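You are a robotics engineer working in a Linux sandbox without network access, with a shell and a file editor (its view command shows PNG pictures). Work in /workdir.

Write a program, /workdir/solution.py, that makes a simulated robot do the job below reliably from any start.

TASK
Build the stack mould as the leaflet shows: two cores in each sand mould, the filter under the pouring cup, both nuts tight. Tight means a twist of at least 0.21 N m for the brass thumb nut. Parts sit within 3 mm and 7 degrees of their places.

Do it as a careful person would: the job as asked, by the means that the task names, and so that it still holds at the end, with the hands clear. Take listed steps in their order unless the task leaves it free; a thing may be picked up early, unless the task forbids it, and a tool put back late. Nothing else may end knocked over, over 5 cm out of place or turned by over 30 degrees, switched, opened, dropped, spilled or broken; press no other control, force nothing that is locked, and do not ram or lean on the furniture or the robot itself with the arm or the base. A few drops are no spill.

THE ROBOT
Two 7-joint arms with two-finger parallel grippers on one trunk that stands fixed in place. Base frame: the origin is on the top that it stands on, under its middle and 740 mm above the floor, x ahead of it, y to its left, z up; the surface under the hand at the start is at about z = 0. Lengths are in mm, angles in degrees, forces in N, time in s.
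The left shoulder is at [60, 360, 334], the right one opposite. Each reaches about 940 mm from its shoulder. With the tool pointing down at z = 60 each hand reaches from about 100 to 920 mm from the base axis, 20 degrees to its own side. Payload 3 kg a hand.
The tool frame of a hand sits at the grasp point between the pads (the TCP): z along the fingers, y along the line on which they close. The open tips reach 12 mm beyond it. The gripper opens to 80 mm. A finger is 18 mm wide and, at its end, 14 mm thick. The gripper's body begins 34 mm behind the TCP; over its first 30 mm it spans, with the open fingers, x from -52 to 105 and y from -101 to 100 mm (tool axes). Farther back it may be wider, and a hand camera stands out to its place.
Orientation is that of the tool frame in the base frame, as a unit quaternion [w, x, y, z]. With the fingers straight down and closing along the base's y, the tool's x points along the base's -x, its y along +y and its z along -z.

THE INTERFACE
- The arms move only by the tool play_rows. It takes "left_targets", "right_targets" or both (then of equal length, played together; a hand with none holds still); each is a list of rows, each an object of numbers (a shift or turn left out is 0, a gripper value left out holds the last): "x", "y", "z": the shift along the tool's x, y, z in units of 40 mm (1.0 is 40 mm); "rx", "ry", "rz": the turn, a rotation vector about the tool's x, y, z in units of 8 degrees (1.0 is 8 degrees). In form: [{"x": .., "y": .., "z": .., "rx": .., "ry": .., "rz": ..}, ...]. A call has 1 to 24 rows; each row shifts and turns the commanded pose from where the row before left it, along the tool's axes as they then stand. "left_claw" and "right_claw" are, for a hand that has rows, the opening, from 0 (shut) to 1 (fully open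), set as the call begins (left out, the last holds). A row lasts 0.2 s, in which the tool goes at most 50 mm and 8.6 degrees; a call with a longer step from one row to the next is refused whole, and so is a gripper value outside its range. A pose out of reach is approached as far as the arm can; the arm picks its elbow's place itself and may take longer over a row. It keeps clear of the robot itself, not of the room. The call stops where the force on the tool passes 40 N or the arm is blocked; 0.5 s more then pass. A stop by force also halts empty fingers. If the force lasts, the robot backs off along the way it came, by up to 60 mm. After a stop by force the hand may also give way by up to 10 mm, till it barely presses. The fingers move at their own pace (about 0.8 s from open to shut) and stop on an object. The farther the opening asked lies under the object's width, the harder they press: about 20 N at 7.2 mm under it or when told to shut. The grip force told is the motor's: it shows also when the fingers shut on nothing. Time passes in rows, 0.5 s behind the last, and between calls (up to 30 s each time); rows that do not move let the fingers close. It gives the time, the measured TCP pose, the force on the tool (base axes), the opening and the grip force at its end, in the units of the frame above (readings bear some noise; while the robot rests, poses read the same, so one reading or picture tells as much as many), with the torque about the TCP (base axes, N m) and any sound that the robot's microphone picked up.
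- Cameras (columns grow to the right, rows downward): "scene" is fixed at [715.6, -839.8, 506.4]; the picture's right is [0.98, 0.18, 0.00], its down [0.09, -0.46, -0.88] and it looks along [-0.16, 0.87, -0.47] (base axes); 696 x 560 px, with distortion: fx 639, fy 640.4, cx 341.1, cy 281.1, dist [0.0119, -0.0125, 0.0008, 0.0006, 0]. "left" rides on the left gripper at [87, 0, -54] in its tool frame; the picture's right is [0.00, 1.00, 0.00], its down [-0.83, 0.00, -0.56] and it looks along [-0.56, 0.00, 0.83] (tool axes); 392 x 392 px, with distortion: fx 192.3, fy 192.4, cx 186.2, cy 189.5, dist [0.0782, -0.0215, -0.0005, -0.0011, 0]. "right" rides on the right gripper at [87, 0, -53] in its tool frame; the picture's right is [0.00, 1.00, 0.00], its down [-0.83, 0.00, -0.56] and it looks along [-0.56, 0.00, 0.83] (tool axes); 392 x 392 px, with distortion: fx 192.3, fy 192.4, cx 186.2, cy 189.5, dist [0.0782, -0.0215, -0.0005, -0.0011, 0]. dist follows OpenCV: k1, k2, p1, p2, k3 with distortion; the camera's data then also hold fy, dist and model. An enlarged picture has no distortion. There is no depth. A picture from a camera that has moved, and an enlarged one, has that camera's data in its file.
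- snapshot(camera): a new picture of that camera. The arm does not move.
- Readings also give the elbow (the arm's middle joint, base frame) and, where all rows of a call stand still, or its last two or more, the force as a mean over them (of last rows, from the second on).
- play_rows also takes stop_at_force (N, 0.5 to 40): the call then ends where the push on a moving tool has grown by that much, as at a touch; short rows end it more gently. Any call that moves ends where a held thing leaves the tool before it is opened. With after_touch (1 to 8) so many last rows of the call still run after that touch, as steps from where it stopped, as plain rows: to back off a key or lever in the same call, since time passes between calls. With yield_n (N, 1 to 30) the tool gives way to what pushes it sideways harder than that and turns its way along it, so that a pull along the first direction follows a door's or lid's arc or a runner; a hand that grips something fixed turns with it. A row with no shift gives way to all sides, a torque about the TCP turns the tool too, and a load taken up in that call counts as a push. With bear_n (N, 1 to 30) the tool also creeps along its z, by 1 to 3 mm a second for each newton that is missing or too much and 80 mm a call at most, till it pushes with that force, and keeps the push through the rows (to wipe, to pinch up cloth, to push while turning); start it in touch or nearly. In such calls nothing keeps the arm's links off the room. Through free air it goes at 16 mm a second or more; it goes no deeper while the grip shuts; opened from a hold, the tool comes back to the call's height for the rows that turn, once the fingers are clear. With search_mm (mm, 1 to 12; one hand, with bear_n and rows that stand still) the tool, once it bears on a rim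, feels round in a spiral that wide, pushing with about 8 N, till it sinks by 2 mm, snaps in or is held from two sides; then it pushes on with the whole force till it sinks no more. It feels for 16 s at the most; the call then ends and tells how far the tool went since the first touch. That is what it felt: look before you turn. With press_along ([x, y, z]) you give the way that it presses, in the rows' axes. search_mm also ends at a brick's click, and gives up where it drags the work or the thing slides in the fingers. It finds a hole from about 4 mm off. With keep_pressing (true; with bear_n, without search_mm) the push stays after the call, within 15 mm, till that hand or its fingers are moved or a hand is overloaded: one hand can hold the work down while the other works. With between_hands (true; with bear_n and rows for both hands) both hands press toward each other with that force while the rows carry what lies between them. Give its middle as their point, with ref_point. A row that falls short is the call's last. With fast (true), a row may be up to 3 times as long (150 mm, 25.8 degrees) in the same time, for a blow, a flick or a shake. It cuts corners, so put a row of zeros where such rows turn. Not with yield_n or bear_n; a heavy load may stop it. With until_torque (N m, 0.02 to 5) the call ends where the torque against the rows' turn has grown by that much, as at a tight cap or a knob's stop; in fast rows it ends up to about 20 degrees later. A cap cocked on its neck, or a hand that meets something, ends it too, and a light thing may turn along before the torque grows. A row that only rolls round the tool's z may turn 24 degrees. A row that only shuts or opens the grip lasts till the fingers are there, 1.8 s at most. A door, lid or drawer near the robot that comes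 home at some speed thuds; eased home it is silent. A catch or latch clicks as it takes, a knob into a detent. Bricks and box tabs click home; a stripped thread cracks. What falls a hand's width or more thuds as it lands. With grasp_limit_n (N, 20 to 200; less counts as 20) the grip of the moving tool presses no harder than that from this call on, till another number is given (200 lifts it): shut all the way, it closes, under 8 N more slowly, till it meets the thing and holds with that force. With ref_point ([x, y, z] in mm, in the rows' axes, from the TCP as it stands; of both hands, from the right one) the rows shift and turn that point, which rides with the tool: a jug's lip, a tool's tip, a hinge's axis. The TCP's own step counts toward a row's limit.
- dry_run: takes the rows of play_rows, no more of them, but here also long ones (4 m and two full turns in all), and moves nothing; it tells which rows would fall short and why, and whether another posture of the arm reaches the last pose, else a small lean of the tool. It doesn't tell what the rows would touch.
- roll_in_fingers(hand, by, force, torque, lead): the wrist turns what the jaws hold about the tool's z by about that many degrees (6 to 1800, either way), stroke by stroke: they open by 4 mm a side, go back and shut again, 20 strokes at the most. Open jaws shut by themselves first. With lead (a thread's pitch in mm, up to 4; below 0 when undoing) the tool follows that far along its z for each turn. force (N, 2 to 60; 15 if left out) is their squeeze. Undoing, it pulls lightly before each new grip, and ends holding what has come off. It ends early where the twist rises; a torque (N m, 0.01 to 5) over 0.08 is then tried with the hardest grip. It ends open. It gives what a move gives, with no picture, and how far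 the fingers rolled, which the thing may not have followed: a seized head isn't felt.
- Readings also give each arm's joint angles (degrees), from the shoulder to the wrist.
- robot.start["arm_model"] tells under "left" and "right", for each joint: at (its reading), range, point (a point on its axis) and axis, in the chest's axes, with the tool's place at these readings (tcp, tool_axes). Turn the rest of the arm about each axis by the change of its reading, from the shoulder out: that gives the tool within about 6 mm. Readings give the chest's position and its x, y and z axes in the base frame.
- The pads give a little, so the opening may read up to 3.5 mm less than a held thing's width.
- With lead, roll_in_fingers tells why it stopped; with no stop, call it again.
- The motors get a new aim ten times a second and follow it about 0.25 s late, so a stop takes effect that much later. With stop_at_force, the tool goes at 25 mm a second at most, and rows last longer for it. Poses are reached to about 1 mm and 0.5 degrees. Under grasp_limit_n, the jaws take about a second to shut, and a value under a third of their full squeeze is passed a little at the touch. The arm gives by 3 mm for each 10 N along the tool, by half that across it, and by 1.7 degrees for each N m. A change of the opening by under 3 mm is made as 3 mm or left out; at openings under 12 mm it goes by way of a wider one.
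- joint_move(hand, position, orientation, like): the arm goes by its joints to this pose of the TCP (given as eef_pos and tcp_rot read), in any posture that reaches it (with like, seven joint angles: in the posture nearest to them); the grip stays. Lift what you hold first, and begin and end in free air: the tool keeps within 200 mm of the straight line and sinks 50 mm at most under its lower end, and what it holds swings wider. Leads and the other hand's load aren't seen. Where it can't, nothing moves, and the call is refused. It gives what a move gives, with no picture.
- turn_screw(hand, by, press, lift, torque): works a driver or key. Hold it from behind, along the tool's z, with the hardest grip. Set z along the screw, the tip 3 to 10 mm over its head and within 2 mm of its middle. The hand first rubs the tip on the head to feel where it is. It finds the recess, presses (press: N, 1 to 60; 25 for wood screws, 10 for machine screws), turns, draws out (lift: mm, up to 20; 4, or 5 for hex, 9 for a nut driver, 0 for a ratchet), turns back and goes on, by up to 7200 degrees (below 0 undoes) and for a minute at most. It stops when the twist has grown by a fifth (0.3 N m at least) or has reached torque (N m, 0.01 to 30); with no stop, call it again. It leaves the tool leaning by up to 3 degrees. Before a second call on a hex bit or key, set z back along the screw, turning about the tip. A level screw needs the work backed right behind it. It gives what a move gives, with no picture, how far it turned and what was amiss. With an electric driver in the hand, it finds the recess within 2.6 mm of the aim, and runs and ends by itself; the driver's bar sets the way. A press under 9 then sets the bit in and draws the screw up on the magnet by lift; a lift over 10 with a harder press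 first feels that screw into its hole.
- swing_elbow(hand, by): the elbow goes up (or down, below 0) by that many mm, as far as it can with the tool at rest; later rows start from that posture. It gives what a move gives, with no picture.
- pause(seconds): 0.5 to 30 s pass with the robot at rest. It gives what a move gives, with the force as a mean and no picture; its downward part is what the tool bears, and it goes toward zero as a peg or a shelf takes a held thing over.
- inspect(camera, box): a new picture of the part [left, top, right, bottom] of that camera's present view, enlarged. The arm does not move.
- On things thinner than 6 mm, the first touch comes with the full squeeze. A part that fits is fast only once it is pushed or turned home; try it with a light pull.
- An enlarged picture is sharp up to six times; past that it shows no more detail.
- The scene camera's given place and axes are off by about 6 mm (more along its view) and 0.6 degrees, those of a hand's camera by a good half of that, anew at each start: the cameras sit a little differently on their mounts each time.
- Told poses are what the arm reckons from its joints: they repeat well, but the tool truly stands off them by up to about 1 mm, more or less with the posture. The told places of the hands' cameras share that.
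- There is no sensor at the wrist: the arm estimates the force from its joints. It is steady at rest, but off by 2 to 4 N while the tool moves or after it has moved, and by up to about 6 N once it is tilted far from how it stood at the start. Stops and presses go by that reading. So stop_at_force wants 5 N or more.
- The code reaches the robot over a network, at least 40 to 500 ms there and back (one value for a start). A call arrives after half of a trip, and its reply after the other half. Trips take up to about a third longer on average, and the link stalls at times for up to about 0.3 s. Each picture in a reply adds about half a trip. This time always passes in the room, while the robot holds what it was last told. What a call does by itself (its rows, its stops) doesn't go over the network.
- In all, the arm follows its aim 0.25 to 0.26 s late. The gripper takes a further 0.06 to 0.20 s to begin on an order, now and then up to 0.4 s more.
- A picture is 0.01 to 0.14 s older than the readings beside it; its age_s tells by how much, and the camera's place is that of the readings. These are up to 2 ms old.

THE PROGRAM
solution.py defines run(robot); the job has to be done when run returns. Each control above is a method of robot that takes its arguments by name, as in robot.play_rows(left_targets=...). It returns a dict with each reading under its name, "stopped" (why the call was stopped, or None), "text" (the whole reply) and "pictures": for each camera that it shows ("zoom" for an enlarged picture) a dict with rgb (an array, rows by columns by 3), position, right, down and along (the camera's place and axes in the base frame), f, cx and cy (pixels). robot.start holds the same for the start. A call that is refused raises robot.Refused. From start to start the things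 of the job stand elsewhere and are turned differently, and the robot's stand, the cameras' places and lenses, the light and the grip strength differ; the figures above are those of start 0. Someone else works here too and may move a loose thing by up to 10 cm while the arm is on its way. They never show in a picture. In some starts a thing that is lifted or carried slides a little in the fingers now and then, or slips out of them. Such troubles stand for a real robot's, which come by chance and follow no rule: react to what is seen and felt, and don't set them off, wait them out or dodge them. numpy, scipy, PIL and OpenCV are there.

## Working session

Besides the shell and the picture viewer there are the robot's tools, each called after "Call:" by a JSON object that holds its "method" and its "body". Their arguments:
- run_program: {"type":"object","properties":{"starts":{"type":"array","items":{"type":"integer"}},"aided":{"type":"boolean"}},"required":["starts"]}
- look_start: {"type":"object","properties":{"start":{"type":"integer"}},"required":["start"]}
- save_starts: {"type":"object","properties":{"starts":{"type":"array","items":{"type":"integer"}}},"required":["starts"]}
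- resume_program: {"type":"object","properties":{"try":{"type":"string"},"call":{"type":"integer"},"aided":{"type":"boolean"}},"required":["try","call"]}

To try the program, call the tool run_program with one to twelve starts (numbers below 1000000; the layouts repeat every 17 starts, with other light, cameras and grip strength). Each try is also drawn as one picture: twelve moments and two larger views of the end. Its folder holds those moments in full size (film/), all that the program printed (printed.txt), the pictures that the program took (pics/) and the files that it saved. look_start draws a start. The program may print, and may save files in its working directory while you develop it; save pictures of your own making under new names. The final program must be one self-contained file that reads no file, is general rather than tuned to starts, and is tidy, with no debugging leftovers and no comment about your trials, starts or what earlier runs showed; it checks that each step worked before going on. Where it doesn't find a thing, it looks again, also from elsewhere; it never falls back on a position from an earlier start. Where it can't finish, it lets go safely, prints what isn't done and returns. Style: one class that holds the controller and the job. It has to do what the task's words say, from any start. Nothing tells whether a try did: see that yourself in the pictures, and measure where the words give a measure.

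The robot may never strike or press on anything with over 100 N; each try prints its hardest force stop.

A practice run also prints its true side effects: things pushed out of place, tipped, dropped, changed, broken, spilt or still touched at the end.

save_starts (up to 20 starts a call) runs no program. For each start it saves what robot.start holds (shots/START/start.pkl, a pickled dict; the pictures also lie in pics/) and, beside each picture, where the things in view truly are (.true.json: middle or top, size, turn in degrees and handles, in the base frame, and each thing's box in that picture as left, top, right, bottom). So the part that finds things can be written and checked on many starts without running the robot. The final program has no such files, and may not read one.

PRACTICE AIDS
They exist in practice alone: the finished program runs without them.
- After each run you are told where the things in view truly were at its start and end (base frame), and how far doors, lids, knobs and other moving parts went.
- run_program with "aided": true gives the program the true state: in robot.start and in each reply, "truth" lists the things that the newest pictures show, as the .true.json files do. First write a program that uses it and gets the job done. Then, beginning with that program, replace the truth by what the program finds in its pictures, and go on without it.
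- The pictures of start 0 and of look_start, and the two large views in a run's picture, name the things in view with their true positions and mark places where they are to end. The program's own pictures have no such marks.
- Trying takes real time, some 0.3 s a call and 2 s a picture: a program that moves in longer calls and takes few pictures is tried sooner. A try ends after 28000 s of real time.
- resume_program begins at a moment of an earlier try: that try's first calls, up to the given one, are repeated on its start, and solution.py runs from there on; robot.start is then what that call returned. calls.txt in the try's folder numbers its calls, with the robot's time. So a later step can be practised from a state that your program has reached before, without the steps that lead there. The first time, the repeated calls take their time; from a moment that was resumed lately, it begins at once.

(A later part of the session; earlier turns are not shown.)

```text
truly, at the end (base frame, mm): mould stack base middle [453.0, 100.0, 97.0], turned 114.0 degrees; sand mould middle [452.0, 98.0, 115.0], turned 114.0 degrees; sand mould middle [452.0, 100.0, 87.0], turned -66.0 degrees; sand mould middle [452.0, 100.0, 59.0], turned 114.0 degrees; white core middle [698.0, -243.0, 8.0], turned 89.0 degrees; white core middle [438.0, 133.0, 43.0], turned -23.0 degrees; sand mould middle [453.0, 99.0, 31.0], turned 114.0 degrees; white core middle [436.0, 133.0, 99.0], turned 98.0 degrees; white core middle [646.0, -103.0, 67.0], turned -81.0 degrees; brown cover mould middle [465.0, 370.0, 22.0], turned -180.0 degrees; foam filter middle [605.0, 149.0, 9.0], turned -164.0 degrees; blue clamp plate middle [465.0, 458.0, 24.0], turned -180.0 degrees; spacer collar middle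 [596.0, 521.0, 6.0], turned -18.0 degrees; spacer collar middle [655.0, 464.0, 16.0], turned -66.0 degrees; pouring cup middle [596.0, 296.0, 36.0], turned 92.0 degrees; brass thumb nut middle [614.0, 468.0, 18.0], turned 96.0 degrees
 commanded pose is now the measured one
Trying again: stopped in row 5 (right hand): the arm was blocked (forearm on something outside); the commanded pose is now the measured one
   !play: stopped in row 5 (right hand): the arm was blocked (forearm on something outside); the commanded pose is now the measured one
Trying again: stopped in row 5 (right hand): the arm was blocked (forearm on something outside); the commanded pose is now the measured one
   !play: stopped in row 5 (right hand): the arm was blocked (forearm on something outside); the commanded pose is now the measured one
Trying again: stopped in row 5 (right hand): the arm was blocked (forearm on something outside); the commanded pose is now the measured one
   !play: stopped in row 5 (right hand): the arm was blocked (forearm on something outside); the commanded pose is now the measured one
Trying again: stopped in row 5 (right hand): the arm was blocked (forearm on something outside); the commanded pose is now the measured one
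   !play: stopped in row 5 (right hand): the arm was blocked (forearm on something outside); the commanded pose is now the measured one
Trying again: stopped in row 5 (right hand): the arm was blocked (forearm on something outside); the commanded pose is now the measured one
   !play: stopped in row 5 (right hand): the arm was blocked (forearm on something outside); the commanded pose is now the measured one
Trying again: stopped in row 5 (right hand): the arm was blocked (forearm on something outside); the commanded pose is now the measured one
   !play: stopped in row 5 (right hand): the arm was blocked (forearm on something outside); the commanded pose is now the measured one
Trying again: stopped in row 5 (right hand): the arm was blocked (forearm on something outside); the commanded pose is now the measured one
   !play: stopped in row 5 (right hand): the arm was blocked (forearm on something outside); the commanded pose is now the measured one
Trying again: stopped in row 5 (right hand): the arm was blocked (forearm on something outside); the commanded pose is now the measured one
   !play: stopped in row 5 (right hand): the arm was blocked; the commanded pose is now the measured one
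Trying again: stopped in row 5 (right hand): the arm was blocked; the commanded pose is now the measured one
Not done: core, core, cover, filter, plate, collar, collar, nut, nut, cup
.
.
.
.
.
.
.
.
.
.
.
.
.
.
.
.
.
.
.
.
.
.
.
.
.
.
.
.
.
.
END t 828.2 real 1270 left 10 surveys 3

start 56: the program ran to its end; ended at 137 s after 123 calls; force stops 0; side effects: none; picture: runs/031_start56/film.png
truly, at the start (base frame, mm): mould stack base middle [486.0, 46.0, 97.0], turned 142.0 degrees; sand mould middle [207.0, -161.0, 24.0], turned 135.0 degrees; white core middle [330.0, -254.0, 22.0], turned -35.0 degrees; white core middle [393.0, -223.0, 22.0], turned -41.0 degrees; sand mould middle [269.0, -99.0, 24.0], turned 135.0 degrees; white core middle [204.0, -281.0, 12.0], turned -81.0 degrees; white core middle [265.0, -322.0, 12.0], turned 70.0 degrees; sand mould middle [331.0, -37.0, 24.0], turned 135.0 degrees; white core middle [361.0, -307.0, 22.0], turned -120.0 degrees; white core middle [456.0, -206.0, 22.0], turned 74.0 degrees; sand mould middle [584.0, 232.0, 24.0], turned 134.0 degrees; white core middle [470.0, -114.0, 22.0], turned 164.0 degrees; white core middle [410.0, -308.0, 8.0], turned -142.0 degrees; brown cover mould middle [648.0, 293.0, 22.0], turned 134.0 degrees; foam filter middle [597.0, 127.0, 9.0], turned -172.0 degrees; blue clamp plate middle [711.0, 353.0, 24.0], turned 134.0 degrees
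truly, at the end (base frame, mm): mould stack base middle [484.0, 19.0, 97.0], turned 157.0 degrees; sand mould middle [207.0, -161.0, 24.0], turned 135.0 degrees; white core middle [330.0, -254.0, 22.0], turned -35.0 degrees; white core middle [393.0, -223.0, 22.0], turned -41.0 degrees; sand mould middle [269.0, -99.0, 24.0], turned 135.0 degrees; white core middle [204.0, -281.0, 12.0], turned -81.0 degrees; white core middle [265.0, -322.0, 12.0], turned 70.0 degrees; sand mould middle [331.0, -37.0, 24.0], turned 135.0 degrees; white core middle [361.0, -307.0, 22.0], turned -120.0 degrees; white core middle [456.0, -206.0, 22.0], turned 74.0 degrees; sand mould middle [584.0, 232.0, 24.0], turned 134.0 degrees; white core middle [470.0, -114.0, 22.0], turned 164.0 degrees; white core middle [410.0, -308.0, 8.0], turned -142.0 degrees; brown cover mould middle [648.0, 293.0, 22.0], turned 134.0 degrees; foam filter middle [597.0, 127.0, 9.0], turned -172.0 degrees; blue clamp plate middle [711.0, 353.0, 24.0], turned 134.0 degrees
9] q [  -8  -36   80  151 -160  -18   72] None None None 
      #90 t110 l n24 [634.5 235.3 127.3] e[-0.7  0.5 -0.7] r0.4 F[-2.  2.  1.] M[-0.34 -0.22 -0.01] w79.9 g0.1 q[  37   24  -24 -177] sag5  
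   !play: stopped in row 12 (left hand): the arm was blocked (forearm on something outside); the commanded pose is now the measured one
Trying again: stopped in row 12 (left hand): the arm was blocked (forearm on something outside); the commanded pose is now the measured one
      #93 t115 l n1 [669.6 138.2  97.8] e[1.1 1.9 0.6] r0.5 F[-4.  1.  1.] M[-0.17 -0.43 -0.32] w79.9 g0.0 q[ 70  53 -48 -78] sag48  
      #94 t116 l n3 [670.7 140.9 157.1] e[ 1.1  2.7 -0.7] r0.5 F[-2.  2. -0.] M[-0.14 -0.38 -0.31] w79.9 g0.1 q[ 71  47 -51 -79] sag42  
      #95 t120 l n15 [484.3 270.3 441.1] e[-0.5  0.1  0.5] r0.3 F[-1.  1.  1.] M[-0.07 -0.04 -0.03] w79.9 g0.0 q[ 114   28 -118  -10] sag30  
    swing_elbow 30 t 121.3 [484.5, 270.5, 440.7] elbow [76.9, 307.1, 655.9] q [ 145   14 -140  112   10   98    3] None None None 
      #103 t126 l n7 [694.5 230.7 440. ] e[-0.3  0.5 -0.6] r0.2 F[-2.  1.  1.] M[-0.13 -0.25 -0.02] w79.9 g0.1 q[ 164  -54 -105   29] sag32  
    swing_elbow 31 t 126.9 [694.3, 230.5, 440.5] elbow [341.1, 359.0, 500.1] q [ 164  -54 -105   40  -46  125   29] None None None 
      #111 t132 l n12 [399.4 469.6 329.6] e[-0.6 -0.4 -0.4] r0.3 F[ 0. -1.  2.] M[ 0.09 -0.08 -0.1 ] w79.9 g0.1 q[ 61 -79 -57  32] sag206  
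    swing_elbow 206 t 134.7 [399.9, 469.7, 329.8] elbow [-56.0, 366.1, 639.1] q [ -5 -35 -12 152  -7  63 -12] None None None 
Trying again: row 1 steps farther than a row can; nothing moved
Trying again: row 1 steps farther than a row can; nothing moved
Trying again: row 1 steps farther than a row can; nothing moved
Trying again: row 1 steps farther than a row can; nothing moved
Trying again: row 1 steps farther than a row can; nothing moved
Trying again: row 1 steps farther than a row can; nothing moved
Trying again: row 1 steps farther than a row can; nothing moved
Trying again: row 1 steps farther than a row can; nothing moved
Trying again: row 1 steps farther than a row can; nothing moved
Trying again: row 1 steps farther than a row can; nothing moved
Trying again: row 1 steps farther than a row can; nothing moved
Not done: mould, core, core, mould, core, core, mould, core, core, mould, core, core, cover, filter, plate, collar, collar, nut, nut, cup
.
.
.
.
.
.
.
.
.
.
.
.
.
.
.
.
.
.
.
.
.
.
.
.
.
.
.
.
.
.
END t 134.7 real 243 left 20 surveys 2

start 59: the program ran to its end; ended at 1385 s after 684 calls; force stops 0; side effects: none; picture: runs/031_start59/film.png
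truly, at the start (base frame, mm): mould stack base middle [430.0, 53.0, 97.0], turned 174.0 degrees; sand mould middle [472.0, -354.0, 22.0], turned -58.0 degrees; white core middle [637.0, -345.0, 12.0], turned -131.0 degrees; white core middle [598.0, -298.0, 22.0], turned -180.0 degrees; sand mould middle [465.0, -190.0, 24.0], turned 180.0 degrees; white core middle [618.0, -265.0, 22.0], turned 147.0 degrees; white core middle [633.0, -194.0, 22.0], turned 120.0 degrees; sand mould middle [483.0, -104.0, 24.0], turned 5.0 degrees; white core middle [638.0, -127.0, 22.0], turned -23.0 degrees; white core middle [647.0, -160.0, 22.0], turned 90.0 degrees; sand mould middle [491.0, 276.0, 24.0], turned -174.0 degrees; white core middle [714.0, -280.0, 8.0], turned -90.0 degrees; white core middle [623.0, -78.0, 22.0], turned 178.0 degrees; brown cover mould middle [465.0, 370.0, 22.0], turned 180.0 degrees; foam filter middle [580.0, 185.0, 9.0], turned 74.0 degrees; blue clamp plate middle [465.0, 458.0, 24.0], turned 180.0 degrees
truly, at the end (base frame, mm): mould stack base middle [430.0, 53.0, 97.0], turned 174.0 degrees; sand mould middle [430.0, 52.0, 115.0], turned -6.0 degrees; sand mould middle [430.0, 52.0, 87.0], turned 174.0 degrees; sand mould middle [429.0, 52.0, 31.0], turned -6.0 degrees; sand mould middle [429.0, 52.0, 59.0], turned 174.0 degrees; brown cover mould middle [430.0, 53.0, 141.0], turned 174.0 degrees; foam filter middle [430.0, 53.0, 156.0], turned 74.0 degrees; blue clamp plate middle [429.0, 53.0, 157.0], turned 174.0 degrees; spacer collar middle [504.0, 45.0, 167.0], turned 91.0 degrees; spacer collar middle [355.0, 61.0, 167.0], turned -45.0 degrees; pouring cup middle [430.0, 53.0, 179.0], turned -81.0 degrees; brass thumb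 nut middle [504.0, 45.0, 180.0], turned -51.0 degrees; brass thumb nut middle [355.0, 60.0, 180.0], turned -56.0 degrees; mould clamp board middle [520.0, 370.0, 10.0], turned 90.0 degrees; folded orange t-shirt middle [235.0, 674.0, 29.0], turned 91.0 degrees; orange work t-shirt middle [566.0, 701.0, 50.0], its own corners (two of the hem, then the upper outer ends) [[467.0, 744.0, 6.0], [500.0, 726.0, 5.0], [470.0, 661.0, 34.0], [470.0, 676.0, 8.0]], the middle of its top edge [625.0, 680.0, 82.0], 13% lying open
01] w55.6 g19.4 q[ 25  -1  15 -26] sag0  
   ledge 10 r0 True h3.3
      #645 t1318 l n4 [429.7  52.9 202.9] e[0.5 0.1 3. ] r0.5 F[2. 1. 1.] M[-0.11  0.07  0.  ] w55.6 g20.3 q[ 25   0  15 -26] sag1 stopped in row 4 (left hand): TOUCH 
   insert True
      #646 t1319 l n1 [429.6  52.8 202.8] e[-0.1 -0.1 -0.1] r0.6 F[1. 1. 0.] M[-0.07  0.05 -0.02] w69.6 g0.0 q[ 25   0  15 -26] sag1  
      #647 t1321 l n4 [429.2  52.9 238.2] e[-0.4  0.1  0.4] r0.0 F[ 1.  0. -0.] M[-0.15  0.09 -0.07] w69.6 g0.0 q[ 25  -4  15 -27] sag1  
   seated v202 True cup [429.8  52.9 179.5] yaw -6.0 lean 0.0 s0.00 off [0.6 0.1 0.5] sup [0.58] 
      #649 t1325 l n13 [401.7 470.  331.2] e[1.7 0.  1.2] r0.6 F[1. 4. 0.] M[-0.68  0.12 -0.01] w69.6 g0.1 q[ -8 -34  -9 -13] sag2  
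The stack mould is built.
      #650 t1329 l n17 [503.3  45.1 229.8] e[ 0.4 -0.3  0.9] r0.2 F[3. 0. 1.] M[-0.1   0.21  0.06] w41.6 g0.2 q[ 21   7  14 -24] sag1  
      #651 t1332 l n14 [503.6  44.9 188.8] e[ 0.7 -0.5 -0.1] r0.2 F[1. 2. 0.] M[-0.37  0.09 -0.01] w41.6 g0.0 q[ 21  11  14 -22] sag0  
TWIST [(-60.5, 0.0), (-61.2, 0.1), (-62.3, -0.04), (-63.3, 0.04), (-64.4, -0.1), (-65.5, -0.06), (-66.3, -0.06), (-67.6, -0.1), (-68.5, -0.07), (-69.6, -0.02), (-70.6, -0.13), (-71.4, -0.07)] 20.2 None
      #665 t1352 l n3 [503.8  45.2 188.9] e[0. 0. 0.] r0.0 F[1. 1. 1.] M[-0.34  0.1  -0.01] w41.7 g0.1 q[ 20  11  15 -33] sag1  
      #666 t1353 l n2 [504.1  44.8 229.1] e[ 0.3 -0.4  0.2] r0.0 F[ 0. -0.  1.] M[-0.15 -0.12  0.1 ] w41.7 g0.1 q[ 20   7  16 -34] sag0  
      #667 t1356 l n9 [353.9  60.4 229.2] e[-0.3  0.   0.5] r0.4 F[1. 1. 2.] M[-0.38  0.2   0.02] w41.7 g0.1 q[ 25 -14  21 -30] sag2  
      #668 t1360 l n14 [353.8  60.2 188.9] e[-0.4 -0.2  0.2] r0.4 F[2. 1. 0.] M[-0.29  0.15  0.1 ] w41.7 g0.0 q[ 25  -8  22 -29] sag1  
TWIST [(-71.0, -0.12), (-71.4, 0.01), (-72.6, -0.13), (-73.7, -0.1), (-74.8, -0.03), (-75.8, -0.05), (-76.8, -0.17), (-77.2, 0.11), (-78.2, 0.28), (-79.0, 0.29), (-80.0, 0.25), (-80.9, 0.32)] 20.8 None
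      #682 t1380 l n3 [354.7  61.  188.6] e[ 0.  -0.1 -0.1] r0.1 F[2. 1. 0.] M[-0.2   0.13 -0.04] w41.6 g0.1 q[ 26  -8  20 -39] sag1  
      #683 t1381 l n2 [353.5  60.4 228.9] e[-1.2 -0.6  0.3] r1.0 F[2. 0. 0.] M[-0.16  0.13 -0.17] w41.6 g0.0 q[ 26 -14  20 -41] sag2  
      #684 t1385 l n16 [402.6 469.  331.3] e[ 2.6 -1.   1.3] r0.4 F[1. 1. 0.] M[-0.22  0.07  0.02] w41.6 g0.0 q[-13 -34  -5 -15] sag1  
.
.
.
.
.
.
.
.
.
.
.
.
.
.
.
.
.
.
.
.
.
.
.
.
.
.
.
.
.
.
END t 1385.0 real 2549 left 0 surveys 2

start 60: the program ran to its end; ended at 1798 s after 1061 calls; force stops 0; side effects: none; picture: runs/031_start60/film.png
truly, at the start (base frame, mm): mould stack base middle [463.0, 124.0, 97.0], turned 157.0 degrees; sand mould middle [203.0, -172.0, 24.0], turned 135.0 degrees; white core middle [252.0, -328.0, 12.0], turned -10.0 degrees; white core middle [269.0, -275.0, 22.0], turned 139.0 degrees; sand mould middle [265.0, -110.0, 24.0], turned 135.0 degrees; white core middle [174.0, -254.0, 8.0], turned -44.0 degrees; white core middle [364.0, -209.0, 22.0], turned 144.0 degrees; sand mould middle [327.0, -47.0, 24.0], turned 135.0 degrees; white core middle [309.0, -330.0, 22.0], turned 102.0 degrees; white core middle [439.0, -228.0, 22.0], turned 79.0 degrees; sand mould middle [599.0, 224.0, 24.0], turned 135.0 degrees; white core middle [397.0, -313.0, 8.0], turned 57.0 degrees; white core middle [486.0, -162.0, 22.0], turned 101.0 degrees; brown cover mould middle [661.0, 286.0, 22.0], turned 135.0 degrees; foam filter middle [682.0, 124.0, 19.0], turned 45.0 degrees; blue clamp plate middle [723.0, 348.0, 24.0], turned 135.0 degrees
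truly, at the end (base frame, mm): mould stack base middle [463.0, 124.0, 97.0], turned 157.0 degrees; sand mould middle [463.0, 124.0, 115.0], turned 157.0 degrees; sand mould middle [463.0, 124.0, 87.0], turned 157.0 degrees; white core middle [174.0, -254.0, 8.0], turned -44.0 degrees; sand mould middle [463.0, 124.0, 59.0], turned 157.0 degrees; sand mould middle [462.0, 123.0, 31.0], turned 157.0 degrees; white core middle [498.0, 109.0, 127.0], turned 165.0 degrees; brown cover mould middle [661.0, 286.0, 22.0], turned 135.0 degrees; foam filter middle [682.0, 124.0, 19.0], turned 45.0 degrees; blue clamp plate middle [723.0, 348.0, 24.0], turned 135.0 degrees; spacer collar middle [783.0, 228.0, 16.0], turned 45.0 degrees; spacer collar middle [790.0, 364.0, 6.0], turned -52.0 degrees; pouring cup middle [753.0, 152.0, 36.0], turned 45.0 degrees; brass thumb nut middle [822.0, 189.0, 18.0], turned 45.0 degrees; brass thumb nut middle [890.0, 215.0, 18.0], turned 133.0 degrees; stack mould leaflet middle [180.0, 229.0, 133.0], turned 43.0 degrees
e[ 0.4  0.1 -0.2] r0.2 F[-0. -3.  1.] M[ 0.25 -0.12 -0.02] w80.1 g0.0 q[-109   -8  121   11] sag2  
      #1043 t1765 r n11 [ 399.3 -469.6  329.6] e[-0.7  0.4 -0.4] r0.4 F[ 1. -1.  1.] M[0.1  0.09 0.03] w80.1 g0.1 q[-140   54  130   16] sag80  
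    swing_elbow 80 t 1767.0 [399.7, -470.4, 329.6] elbow [-70.9, -446.1, 620.2] q [-163   40  148  151  -22   66    0] None None None 
      #1045 t1769 l n7 [432.5 300.1 441.4] e[-0.4  0.3  1.1] r0.2 F[ 1. -1.  2.] M[-0.1  -0.01 -0.02] w79.4 g0.0 q[-15 -22  19   2] sag2  
      #1052 t1775 l n7 [642.7 259.8 439.7] e[-0.2  0.  -0.6] r0.4 F[ 0. -2.  2.] M[ 0.09 -0.17 -0.11] w79.4 g0.0 q[-9 22 23 13] sag3  
     base [463.1 124.8  97.3] yaw 156.7 lean 0.0 s0.63
     mould [462.9 124.1  31.3] yaw 156.7 lean 0.0 s0.00
     core [497.  109.1  43.2] yaw 156.7 lean 0.0 s0.00
     core [428.2 138.8  43. ] yaw 156.7 lean 0.0 s0.00
     mould [462.9 125.2  59.6] yaw 157.0 lean 0.0 s0.00
     core [497.4 110.3  71.4] yaw 157.0 lean 0.0 s0.00
     core [428.1 140.1  71.5] yaw 157.0 lean 0.0 s0.00
     mould [463.7 125.   87.3] yaw 156.8 lean 0.0 s0.00
     core [497.8 110.2  99.3] yaw 156.8 lean 0.0 s0.00
     core [429.6 139.9  99.3] yaw 156.8 lean 0.0 s0.00
     mould [463.3 124.5 115.5] yaw 156.8 lean 0.0 s0.00
     core [497.7 109.5 127.1] yaw 156.8 lean 0.0 s0.00
     cover [661.1 287.7  21.7] yaw 135.1 lean 0.5 s0.90
     plate [723.3 350.3  23.6] yaw 135.4 lean 0.9 s0.82
     cup [753.2 153.3  36. ] yaw -0.0 lean 0.0 s0.68
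     filter [682.6 125.2  18.9] yaw 0.0 lean 0.0 s0.68
     collar [782.9 229.7  15.9] yaw 0.0 lean 0.0 s0.62
     collar [789.5 364.1   7. ] yaw 0.0 lean 0.6 s0.70
     nut [822.7 190.4  17.3] yaw -0.0 lean 0.0 s0.56
     nut [890.8 217.6  17.3] yaw -0.0 lean 0.0 s0.68
  SURVEY missing ['core'] t 1775.2
STEP 12 core 37 call 1058 t 1775 real 2458
   !plan: no core is found that can be gripped
Trying again: no core is found that can be gripped
      #1059 t1794 l n1 [642.7 259.9 439.7] e[0.  0.1 0. ] r0.2 F[ 0. -2.  3.] M[ 0.1  -0.14 -0.13] w79.4 g0.0 q[-9 22 23 13] sag3  
      #1060 t1795 l n1 [642.7 259.9 439.7] e[0. 0. 0.] r0.0 F[ 0. -2.  3.] M[ 0.09 -0.16 -0.12] w79.4 g0.0 q[-9 22 23 13] sag3  
      #1061 t1798 l n11 [399.8 469.1 329.6] e[-0.2 -0.9 -0.4] r0.1 F[-0. -1.  4.] M[ 0.05 -0.02  0.04] w79.4 g0.1 q[-24 -34   6 -21] sag1  
Not done: core, cover, filter, plate, collar, collar, nut, nut, cup
.
.
.
.
.
.
.
.
.
.
.
.
.
.
.
.
.
.
.
.
.
.
.
.
.
.
.
.
.
.
END t 1797.7 real 2473 left 9 surveys 13

start 61: the program ran to its end; ended at 1360 s after 739 calls; force stops 0; side effects: none; picture: runs/031_start61/film.png
truly, at the start (base frame, mm): mould stack base middle [436.0, 94.0, 97.0], turned -89.0 degrees; sand mould middle [467.0, -334.0, 23.0], turned 121.0 degrees; white core middle [614.0, -306.0, 22.0], turned -29.0 degrees; white core middle [646.0, -350.0, 12.0], turned 91.0 degrees; sand mould middle [465.0, -190.0, 24.0], turned 180.0 degrees; white core middle [649.0, -317.0, 22.0], turned 113.0 degrees; white core middle [648.0, -278.0, 22.0], turned -160.0 degrees; sand mould middle [465.0, -102.0, 24.0], turned 180.0 degrees; white core middle [651.0, -245.0, 22.0], turned 176.0 degrees; white core middle [604.0, -165.0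, 22.0], turned 29.0 degrees; sand mould middle [465.0, 282.0, 24.0], turned 180.0 degrees; white core middle [714.0, -255.0, 8.0], turned 89.0 degrees; white core middle [622.0, -45.0, 12.0], turned 80.0 degrees; brown cover mould middle [465.0, 370.0, 22.0], turned 180.0 degrees; foam filter middle [595.0, 270.0, 19.0], turned 90.0 degrees; blue clamp plate middle [465.0, 458.0, 24.0], turned 180.0 degrees
truly, at the end (base frame, mm): mould stack base middle [439.0, 92.0, 97.0], turned -91.0 degrees; sand mould middle [439.0, 93.0, 115.0], turned 89.0 degrees; sand mould middle [438.0, 93.0, 87.0], turned 88.0 degrees; sand mould middle [439.0, 93.0, 59.0], turned -91.0 degrees; white core middle [438.0, 55.0, 43.0], turned 32.0 degrees; sand mould middle [439.0, 91.0, 31.0], turned 89.0 degrees; white core middle [440.0, 129.0, 43.0], turned 77.0 degrees; brown cover mould middle [439.0, 92.0, 141.0], turned 89.0 degrees; foam filter middle [439.0, 92.0, 157.0], turned 88.0 degrees; blue clamp plate middle [439.0, 93.0, 157.0], turned 89.0 degrees; spacer collar middle [437.0, 18.0, 167.0], turned 92.0 degrees; spacer collar middle [440.0, 168.0, 167.0], turned 57.0 degrees; pouring cup middle [439.0, 92.0, 179.0], turned 88.0 degrees; brass thumb nut middle [437.0, 17.0, 180.0], turned 83.0 degrees; brass thumb nut middle [440.0, 167.0, 180.0], turned -147.0 degrees; mould clamp board middle [520.0, 370.0, 10.0], turned 90.0 degrees
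F[ 1. -2. -2.] M[0.28 0.24 0.08] w55.6 g18.0 q[ 14  -3  21 -75] sag0  
   ledge 10 r0 True h2.8
      #702 t1305 l n4 [439.4  93.  203. ] e[ 0.2 -0.1  2.9] r0.3 F[ 1. -1. -0.] M[0.19 0.21 0.18] w55.6 g17.9 q[ 14  -3  21 -75] sag0 stopped in row 4 (left hand): TOUCH 
   insert True
      #703 t1306 l n1 [439.3  93.  202.9] e[-0.1  0.  -0.1] r0.0 F[ 1. -2. -1.] M[0.19 0.2  0.18] w69.7 g0.0 q[ 14  -3  21 -75] sag0  
      #704 t1307 l n4 [439.2  93.2 238.5] e[-0.1  0.2  0.6] r0.1 F[-1. -2. -2.] M[0.44 0.08 0.1 ] w69.7 g0.1 q[ 14  -7  21 -77] sag1  
   seated v223 True cup [439.7  92.7 179.8] yaw -91.4 lean 0.0 s0.00 off [ 0.4 -0.1  0.7] sup [0.58] 
      #706 t1311 l n15 [400.9 470.  330.5] e[0.9 0.  0.5] r0.4 F[-2. -0. -1.] M[ 0.17 -0.21  0.04] w69.7 g0.1 q[-23 -34   5 -20] sag1  
The stack mould is built.
      #707 t1314 l n14 [436.6  17.2 228.8] e[-0.7 -0.   0. ] r0.4 F[ 1. -1.  0.] M[0.04 0.42 0.07] w41.8 g0.1 q[  8   2  34 -24] sag-0  
      #708 t1318 l n14 [437.4  17.7 189. ] e[0.1 0.5 0.2] r0.2 F[ 2. -1. -1.] M[0.11 0.17 0.06] w41.8 g0.1 q[  9   7  33 -21] sag2  
TWIST [(-67.7, -0.11), (-68.5, -0.02), (-69.8, 0.02), (-70.6, -0.11), (-71.4, -0.08), (-72.2, 0.02), (-73.0, 0.21), (-73.7, 0.31), (-74.7, 0.39), (-75.7, 0.67)] 25.8 None
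      #720 t1332 l n3 [437.3  17.6 188.7] e[0. 0. 0.] r0.6 F[ 1. -1. -0.] M[0.36 0.1  0.16] w42.5 g0.1 q[  8   7  34 -30] sag2  
      #721 t1334 l n2 [437.3  17.4 228.9] e[ 0.  -0.2  0.2] r0.4 F[-0. -0. -0.] M[ 0.21  0.03 -0.05] w42.5 g0.1 q[  8   2  35 -34] sag0  
      #722 t1336 l n9 [440.8 167.7 229.5] e[-0.   0.3  0.4] r0.4 F[-1. -0.  2.] M[ 0.17 -0.1   0.1 ] w42.5 g0.0 q[ -2 -14  29 -32] sag3  
      #723 t1339 l n14 [440.8 167.4 188.4] e[-0.  -0.  -0.7] r0.4 F[-1.  0. -0.] M[ 0.03 -0.05  0.17] w42.5 g0.1 q[ -2  -7  30 -30] sag1  
TWIST [(-52.0, 0.18), (-52.3, 0.3), (-53.6, 0.09), (-54.4, 0.26), (-55.7, 0.23), (-56.5, 0.28), (-57.4, 0.14), (-58.6, 0.17), (-59.6, 0.22), (-60.5, 0.12), (-61.6, 0.26), (-62.5, 0.08)] 25.6 None
      #737 t1357 l n3 [440.7 167.4 188.9] e[-0.1 -0.1  0. ] r0.3 F[-1. -1.  0.] M[0.35 0.05 0.16] w42.3 g0.2 q[ -1  -7  29 -40] sag1  
      #738 t1358 l n2 [440.8 167.5 229.2] e[0.1 0.1 0.3] r0.0 F[ 0. -1. -2.] M[0.21 0.21 0.07] w42.3 g0.0 q[  0 -13  27 -42] sag3  
      #739 t1360 l n10 [401.3 470.6 328.9] e[ 1.3  0.6 -1.1] r0.3 F[-2. -0. -1.] M[0.2  0.13 0.21] w42.3 g0.1 q[-26 -34   8 -22] sag2  
.
.
.
.
.
.
.
.
.
.
.
.
.
.
.
.
.
.
.
.
.
.
.
.
.
.
.
.
.
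.
END t 1360.3 real 2660 left 0 surveys 2

start 62: the program ran to its end; ended at 1679 s after 761 calls; force stops 0; side effects: none; picture: runs/031_start62/film.png
truly, at the start (base frame, mm): mould stack base middle [499.0, 205.0, 97.0], turned 176.0 degrees; sand mould middle [436.0, -279.0, 24.0], turned 82.0 degrees; white core middle [507.0, -201.0, 22.0], turned -77.0 degrees; white core middle [648.0, -221.0, 22.0], turned 14.0 degrees; sand mould middle [465.0, -140.0, 24.0], turned -180.0 degrees; white core middle [638.0, -273.0, 22.0], turned 156.0 degrees; white core middle [562.0, -236.0, 22.0], turned -77.0 degrees; sand mould middle [465.0, -52.0, 24.0], turned -180.0 degrees; white core middle [634.0, -73.0, 22.0], turned 108.0 degrees; white core middle [649.0, -123.0, 22.0], turned -55.0 degrees; sand mould middle [465.0, 332.0, 24.0], turned -180.0 degrees; white core middle [627.0, 23.0, 8.0], turned -178.0 degrees; white core middle [690.0, -222.0, 12.0], turned -80.0 degrees; brown cover mould middle [465.0, 420.0, 22.0], turned -180.0 degrees; foam filter middle [595.0, 320.0, 19.0], turned 90.0 degrees; blue clamp plate middle [465.0, 508.0, 24.0], turned -180.0 degrees
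truly, at the end (base frame, mm): mould stack base middle [499.0, 205.0, 97.0], turned 176.0 degrees; sand mould middle [499.0, 205.0, 115.0], turned 176.0 degrees; sand mould middle [499.0, 204.0, 87.0], turned -4.0 degrees; sand mould middle [499.0, 205.0, 59.0], turned 176.0 degrees; white core middle [462.0, 208.0, 43.0], turned 140.0 degrees; white core middle [535.0, 203.0, 43.0], turned -53.0 degrees; sand mould middle [499.0, 205.0, 31.0], turned 176.0 degrees; white core middle [461.0, 207.0, 127.0], turned 170.0 degrees; brown cover mould middle [498.0, 206.0, 141.0], turned 176.0 degrees; foam filter middle [499.0, 206.0, 156.0], turned 75.0 degrees; blue clamp plate middle [498.0, 205.0, 157.0], turned 176.0 degrees; spacer collar middle [573.0, 200.0, 167.0], turned 4.0 degrees; spacer collar middle [424.0, 210.0, 167.0], turned -130.0 degrees; pouring cup middle [499.0, 205.0, 179.0], turned -161.0 degrees; brass thumb nut middle [574.0, 200.0, 180.0], turned 99.0 degrees; brass thumb nut middle [424.0, 210.0, 180.0], turned 124.0 degrees
  7 -33] sag-0  
   ledge 10 r0 True h2.9
      #722 t1608 l n4 [498.9 204.5 202.9] e[0.7 0.  3. ] r0.4 F[ 0. -3.  1.] M[ 0.31 -0.08 -0.16] w53.6 g18.6 q[ 12  -2   7 -33] sag1 stopped in row 4 (left hand): TOUCH 
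   insert True
      #723 t1609 l n1 [498.9 204.5 202.9] e[0. 0. 0.] r0.5 F[-1. -3.  1.] M[ 0.31 -0.17 -0.15] w70.6 g0.0 q[ 12  -2   8 -32] sag1  
      #724 t1611 l n4 [498.4 204.7 238.3] e[-0.5  0.2  0.4] r0.4 F[-0. -1. -0.] M[-0.01 -0.25 -0.3 ] w70.6 g0.0 q[ 12  -7   7 -33] sag1  
   seated v240 True cup [498.5 205.1 179.3] yaw -3.7 lean 0.0 s0.00 off [0.6 0.3 0.8] sup [0.62] 
      #726 t1615 l n10 [400.1 470.  331.7] e[0.1 0.  1.7] r0.1 F[-2. -2.  2.] M[ 0.17 -0.35 -0.16] w70.6 g0.1 q[-11 -34  -7 -14] sag1  
The stack mould is built.
      #727 t1618 l n11 [571.4 200.1 227.5] e[-0.7 -0.7 -1. ] r0.5 F[-0. -0. -0.] M[-0.03  0.03  0.01] w41.6 g0.1 q[  9   6   8 -24] sag0  
      #728 t1622 l n14 [572.5 200.7 187.6] e[ 0.4 -0.1 -0.9] r0.2 F[-1. -1.  0.] M[-0.01 -0.3  -0.12] w41.6 g0.0 q[  9  10   8 -24] sag1  
TWIST [(-42.6, -0.29), (-42.9, 0.05), (-44.2, -0.08), (-45.0, -0.12), (-46.0, -0.03), (-47.0, -0.11), (-48.2, -0.11), (-49.3, 0.01), (-50.4, 0.01), (-51.3, -0.1), (-52.5, -0.15), (-53.4, -0.17)] 30.9 None
      #742 t1644 l n3 [572.5 201.  187.9] e[ 0.   0.  -0.1] r0.2 F[ 0. -2.  2.] M[ 0.04 -0.16 -0.05] w41.9 g0.0 q[  8  10   9 -35] sag-0  
      #743 t1645 l n2 [571.9 200.8 228.3] e[-0.6 -0.2  0.4] r0.0 F[ 1. -1. -0.] M[ 0.06 -0.03 -0.36] w41.9 g0.0 q[  8   6   9 -36] sag-0  
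      #744 t1648 l n9 [423.5 209.3 227.9] e[ 0.2 -0.3 -0.2] r0.2 F[-0. -3.  2.] M[ 0.3  -0.15  0.11] w41.9 g0.0 q[ 12 -18  12 -29] sag1  
      #745 t1652 l n14 [423.7 208.6 188.9] e[ 0.4 -1.   0.8] r0.2 F[ 0. -3.  0.] M[ 0.24  0.02 -0.09] w41.9 g0.1 q[ 11 -12  12 -28] sag1  
TWIST [(-47.3, -0.1), (-47.8, 0.09), (-49.0, 0.15), (-50.1, 0.1), (-50.9, 0.21), (-52.0, 0.07), (-53.0, 0.02), (-54.0, 0.21), (-55.0, 0.19), (-56.1, 0.15), (-57.2, 0.15), (-58.0, 0.2)] 30.9 None
      #759 t1674 l n3 [423.6 209.7 189. ] e[0. 0. 0.] r0.5 F[-1. -2.  1.] M[ 0.13 -0.12 -0.07] w42.3 g0.0 q[ 12 -12  11 -39] sag1  
      #760 t1676 l n2 [423.2 208.8 229.2] e[-0.4 -0.9  0.2] r0.0 F[-0. -0. -1.] M[-0.21  0.06 -0.29] w42.3 g0.0 q[ 13 -18  10 -39] sag1  
      #761 t1679 l n12 [401.3 469.9 330.1] e[ 1.3 -0.1  0.1] r0.6 F[-2. -4.  1.] M[ 0.39 -0.45 -0.18] w42.3 g0.0 q[-14 -34  -4 -16] sag0  
.
.
.
.
.
.
.
.
.
.
.
.
.
.
.
.
.
.
.
.
.
.
.
.
.
.
.
.
.
.
END t 1678.8 real 2826 left 0 surveys 3

start 64: the program ran to its end; ended at 1691 s after 936 calls; force stops 0; side effects: none; picture: runs/031_start64/film.png
truly, at the start (base frame, mm): mould stack base middle [528.0, 126.0, 97.0], turned -31.0 degrees; sand mould middle [257.0, -174.0, 23.0], turned 75.0 degrees; white core middle [352.0, -231.0, 22.0], turned 56.0 degrees; white core middle [358.0, -269.0, 12.0], turned 164.0 degrees; sand mould middle [336.0, -39.0, 24.0], turned 135.0 degrees; white core middle [239.0, -62.0, 22.0], turned -146.0 degrees; white core middle [387.0, -243.0, 22.0], turned -149.0 degrees; sand mould middle [398.0, 23.0, 24.0], turned 135.0 degrees; white core middle [472.0, -113.0, 22.0], turned -175.0 degrees; white core middle [486.0, -146.0, 22.0], turned 45.0 degrees; sand mould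 middle [673.0, 284.0, 24.0], turned 132.0 degrees; white core middle [567.0, -134.0, 8.0], turned -135.0 degrees; white core middle [547.0, -47.0, 12.0], turned -106.0 degrees; brown cover mould middle [738.0, 342.0, 22.0], turned 132.0 degrees; foam filter middle [751.0, 179.0, 19.0], turned 42.0 degrees; blue clamp plate middle [804.0, 401.0, 24.0], turned 132.0 degrees
truly, at the end (base frame, mm): mould stack base middle [528.0, 127.0, 97.0], turned -31.0 degrees; sand mould middle [528.0, 126.0, 115.0], turned 149.0 degrees; sand mould middle [528.0, 126.0, 87.0], turned 149.0 degrees; sand mould middle [527.0, 126.0, 31.0], turned 149.0 degrees; sand mould middle [528.0, 127.0, 59.0], turned 149.0 degrees; white core middle [559.0, 107.0, 43.0], turned -108.0 degrees; brown cover mould middle [528.0, 126.0, 141.0], turned 149.0 degrees; foam filter middle [527.0, 127.0, 156.0], turned 41.0 degrees; blue clamp plate middle [527.0, 127.0, 157.0], turned 149.0 degrees; spacer collar middle [593.0, 88.0, 167.0], turned 36.0 degrees; spacer collar middle [463.0, 165.0, 167.0], turned -98.0 degrees; pouring cup middle [527.0, 127.0, 179.0], turned -91.0 degrees; brass thumb nut middle [592.0, 88.0, 180.0], turned -40.0 degrees; brass thumb nut middle [463.0, 165.0, 180.0], turned 132.0 degrees; stack mould leaflet middle [295.0, 320.0, 133.0], turned 51.0 degrees
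] sag-0  
   ledge 10 r0 True h2.4
      #897 t1631 l n4 [526.6 127.1 204.4] e[-0.3  0.5  3.1] r0.2 F[-0. -2.  3.] M[ 0.19 -0.03  0.18] w54.3 g16.2 q[ 43   2 -17   2] sag1 stopped in row 3 (left hand): TOUCH 
   insert True
      #898 t1632 l n1 [526.6 127.1 204.3] e[ 0.   0.  -0.1] r0.0 F[-0. -2.  3.] M[ 0.19 -0.04  0.17] w70.4 g0.1 q[ 43   2 -17   2] sag1  
      #899 t1634 l n4 [526.4 127.3 239.5] e[-0.2  0.2  0.2] r0.0 F[-1.  3.  1.] M[-0.31 -0.19 -0.06] w70.4 g0.0 q[ 43  -3 -17   4] sag1  
   seated v259 True cup [527.6 126.9 179.5] yaw 149.1 lean 0.0 s0.00 off [-0.4  0.8  0.9] sup [0.56] 
      #901 t1637 l n12 [400.5 470.4 329.5] e[ 0.5  0.4 -0.5] r0.5 F[-1.  0.  2.] M[-0.13 -0.27 -0.05] w70.4 g0.0 q[ 15 -39 -30  -1] sag18  
The stack mould is built.
      #902 t1640 l n14 [592.1  87.8 227. ] e[ 0.3  0.1 -1.3] r0.3 F[-1.  2.  1.] M[-0.32 -0.16 -0.05] w42.3 g0.0 q[ 45  16 -19 -30] sag2  
      #903 t1644 l n13 [592.4  88.1 187.4] e[ 0.6  0.4 -0.9] r0.3 F[0. 1. 5.] M[-0.07  0.1   0.15] w42.3 g0.0 q[ 44  20 -18 -30] sag2  
TWIST [(-52.3, -0.1), (-53.2, 0.1), (-54.3, -0.01), (-55.3, -0.05), (-56.4, -0.06), (-57.2, 0.07), (-58.5, -0.08), (-59.3, -0.07), (-60.4, -0.08), (-61.0, 0.29), (-61.8, 0.31), (-62.7, 0.36)] 26.9 None
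      #917 t1662 l n3 [592.4  88.1 187.4] e[ 0.   0.  -0.1] r0.4 F[-1.  1.  3.] M[-0.18 -0.12  0.12] w42.6 g0.0 q[ 42  19 -16 -41] sag1  
      #918 t1663 l n2 [591.8  87.8 227.4] e[-0.6 -0.3  0. ] r0.2 F[0. 3. 2.] M[-0.24 -0.2  -0.13] w42.6 g0.0 q[ 42  16 -16 -40] sag1  
      #919 t1666 l n9 [463.1 165.1 228.7] e[-0.3  0.4  0.7] r0.5 F[1. 2. 2.] M[-0.18  0.    0.16] w42.6 g0.3 q[ 42  -9 -16 -23] sag1  
      #920 t1669 l n14 [463.5 165.4 188.1] e[0.1 0.7 0.1] r0.1 F[-1.  1.  4.] M[-0.09 -0.2   0.14] w42.6 g0.1 q[ 42  -3 -16 -24] sag0  
TWIST [(-50.8, 0.05), (-51.7, 0.12), (-52.7, 0.17), (-53.6, 0.19), (-54.8, 0.18), (-55.8, 0.22), (-56.9, 0.21), (-57.8, 0.23), (-58.9, 0.19), (-60.1, 0.16), (-60.7, 0.15), (-62.0, -0.01)] 26.8 None
      #934 t1687 l n3 [463.5 165.5 188.1] e[ 0.   0.  -0.1] r0.0 F[-1. -1.  3.] M[ 0.17 -0.14  0.13] w41.4 g0.1 q[ 42  -3 -16 -35] sag0  
      #935 t1688 l n2 [464.2 165.5 228.1] e[0.7 0.  0. ] r0.0 F[-1.  0.  2.] M[-0.1  -0.13 -0.05] w41.4 g0.2 q[ 42  -8 -16 -34] sag1  
      #936 t1691 l n11 [398.4 469.5 331.4] e[-1.6 -0.5  1.4] r0.3 F[-2.  1.  4.] M[-0.09 -0.32 -0.01] w41.4 g0.1 q[ 11 -38 -26  -3] sag13  
.
.
.
.
.
.
.
.
.
.
.
.
.
.
.
.
.
.
.
.
.
.
.
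.
.
.
.
.
.
.
END t 1691.3 real 3274 left 0 surveys 2

start 65: the program ran to its end; ended at 95 s after 79 calls; force stops 0; side effects: none; picture: runs/031_start65/film.png
truly, at the start (base frame, mm): mould stack base middle [506.0, 23.0, 97.0], turned -71.0 degrees; sand mould middle [203.0, -172.0, 24.0], turned 135.0 degrees; white core middle [205.0, -253.0, 12.0], turned -145.0 degrees; white core middle [329.0, -210.0, 22.0], turned 86.0 degrees; sand mould middle [265.0, -110.0, 24.0], turned 135.0 degrees; white core middle [149.0, -216.0, 8.0], turned -45.0 degrees; white core middle [281.0, -257.0, 22.0], turned 82.0 degrees; sand mould middle [327.0, -47.0, 24.0], turned 135.0 degrees; white core middle [459.0, -196.0, 22.0], turned -44.0 degrees; white core middle [415.0, -217.0, 22.0], turned 45.0 degrees; sand mould middle [590.0, 231.0, 24.0], turned 135.0 degrees; white core middle [442.0, -250.0, 12.0], turned -155.0 degrees; white core middle [359.0, -334.0, 12.0], turned -21.0 degrees; brown cover mould middle [652.0, 294.0, 22.0], turned 135.0 degrees; foam filter middle [659.0, 99.0, 19.0], turned 153.0 degrees; blue clamp plate middle [713.0, 356.0, 24.0], turned 135.0 degrees
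truly, at the end (base frame, mm): mould stack base middle [506.0, 23.0, 97.0], turned -71.0 degrees; sand mould middle [203.0, -172.0, 24.0], turned 135.0 degrees; white core middle [205.0, -253.0, 12.0], turned -145.0 degrees; white core middle [329.0, -210.0, 22.0], turned 86.0 degrees; sand mould middle [265.0, -110.0, 24.0], turned 135.0 degrees; white core middle [149.0, -216.0, 8.0], turned -45.0 degrees; white core middle [281.0, -257.0, 22.0], turned 82.0 degrees; sand mould middle [327.0, -47.0, 24.0], turned 135.0 degrees; white core middle [459.0, -196.0, 22.0], turned -44.0 degrees; white core middle [415.0, -217.0, 22.0], turned 45.0 degrees; sand mould middle [590.0, 231.0, 24.0], turned 135.0 degrees; white core middle [442.0, -250.0, 12.0], turned -155.0 degrees; white core middle [359.0, -334.0, 12.0], turned -21.0 degrees; brown cover mould middle [652.0, 294.0, 22.0], turned 135.0 degrees; foam filter middle [659.0, 99.0, 19.0], turned 153.0 degrees; blue clamp plate middle [713.0, 356.0, 24.0], turned 135.0 degrees
  -6] sag8  
      dry_run right hand would fall short: row 2, 3 (row 2: the arm would meet the robot's body; short by 116.0 mm and 50.0 degrees; no clear posture reaches the last pose from here; it does with the tool turned by [0.0, -13.0, -7.0] degrees about the base axes)
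      #50 t55 r n15 [249.5 -43.5 132.6] e[ 0.   0.1 -1. ] r0.3 F[ 0. -2.  1.] M[0.05 0.   0.  ] w80.0 g0.1 q[18 -7 43 65] sag2  
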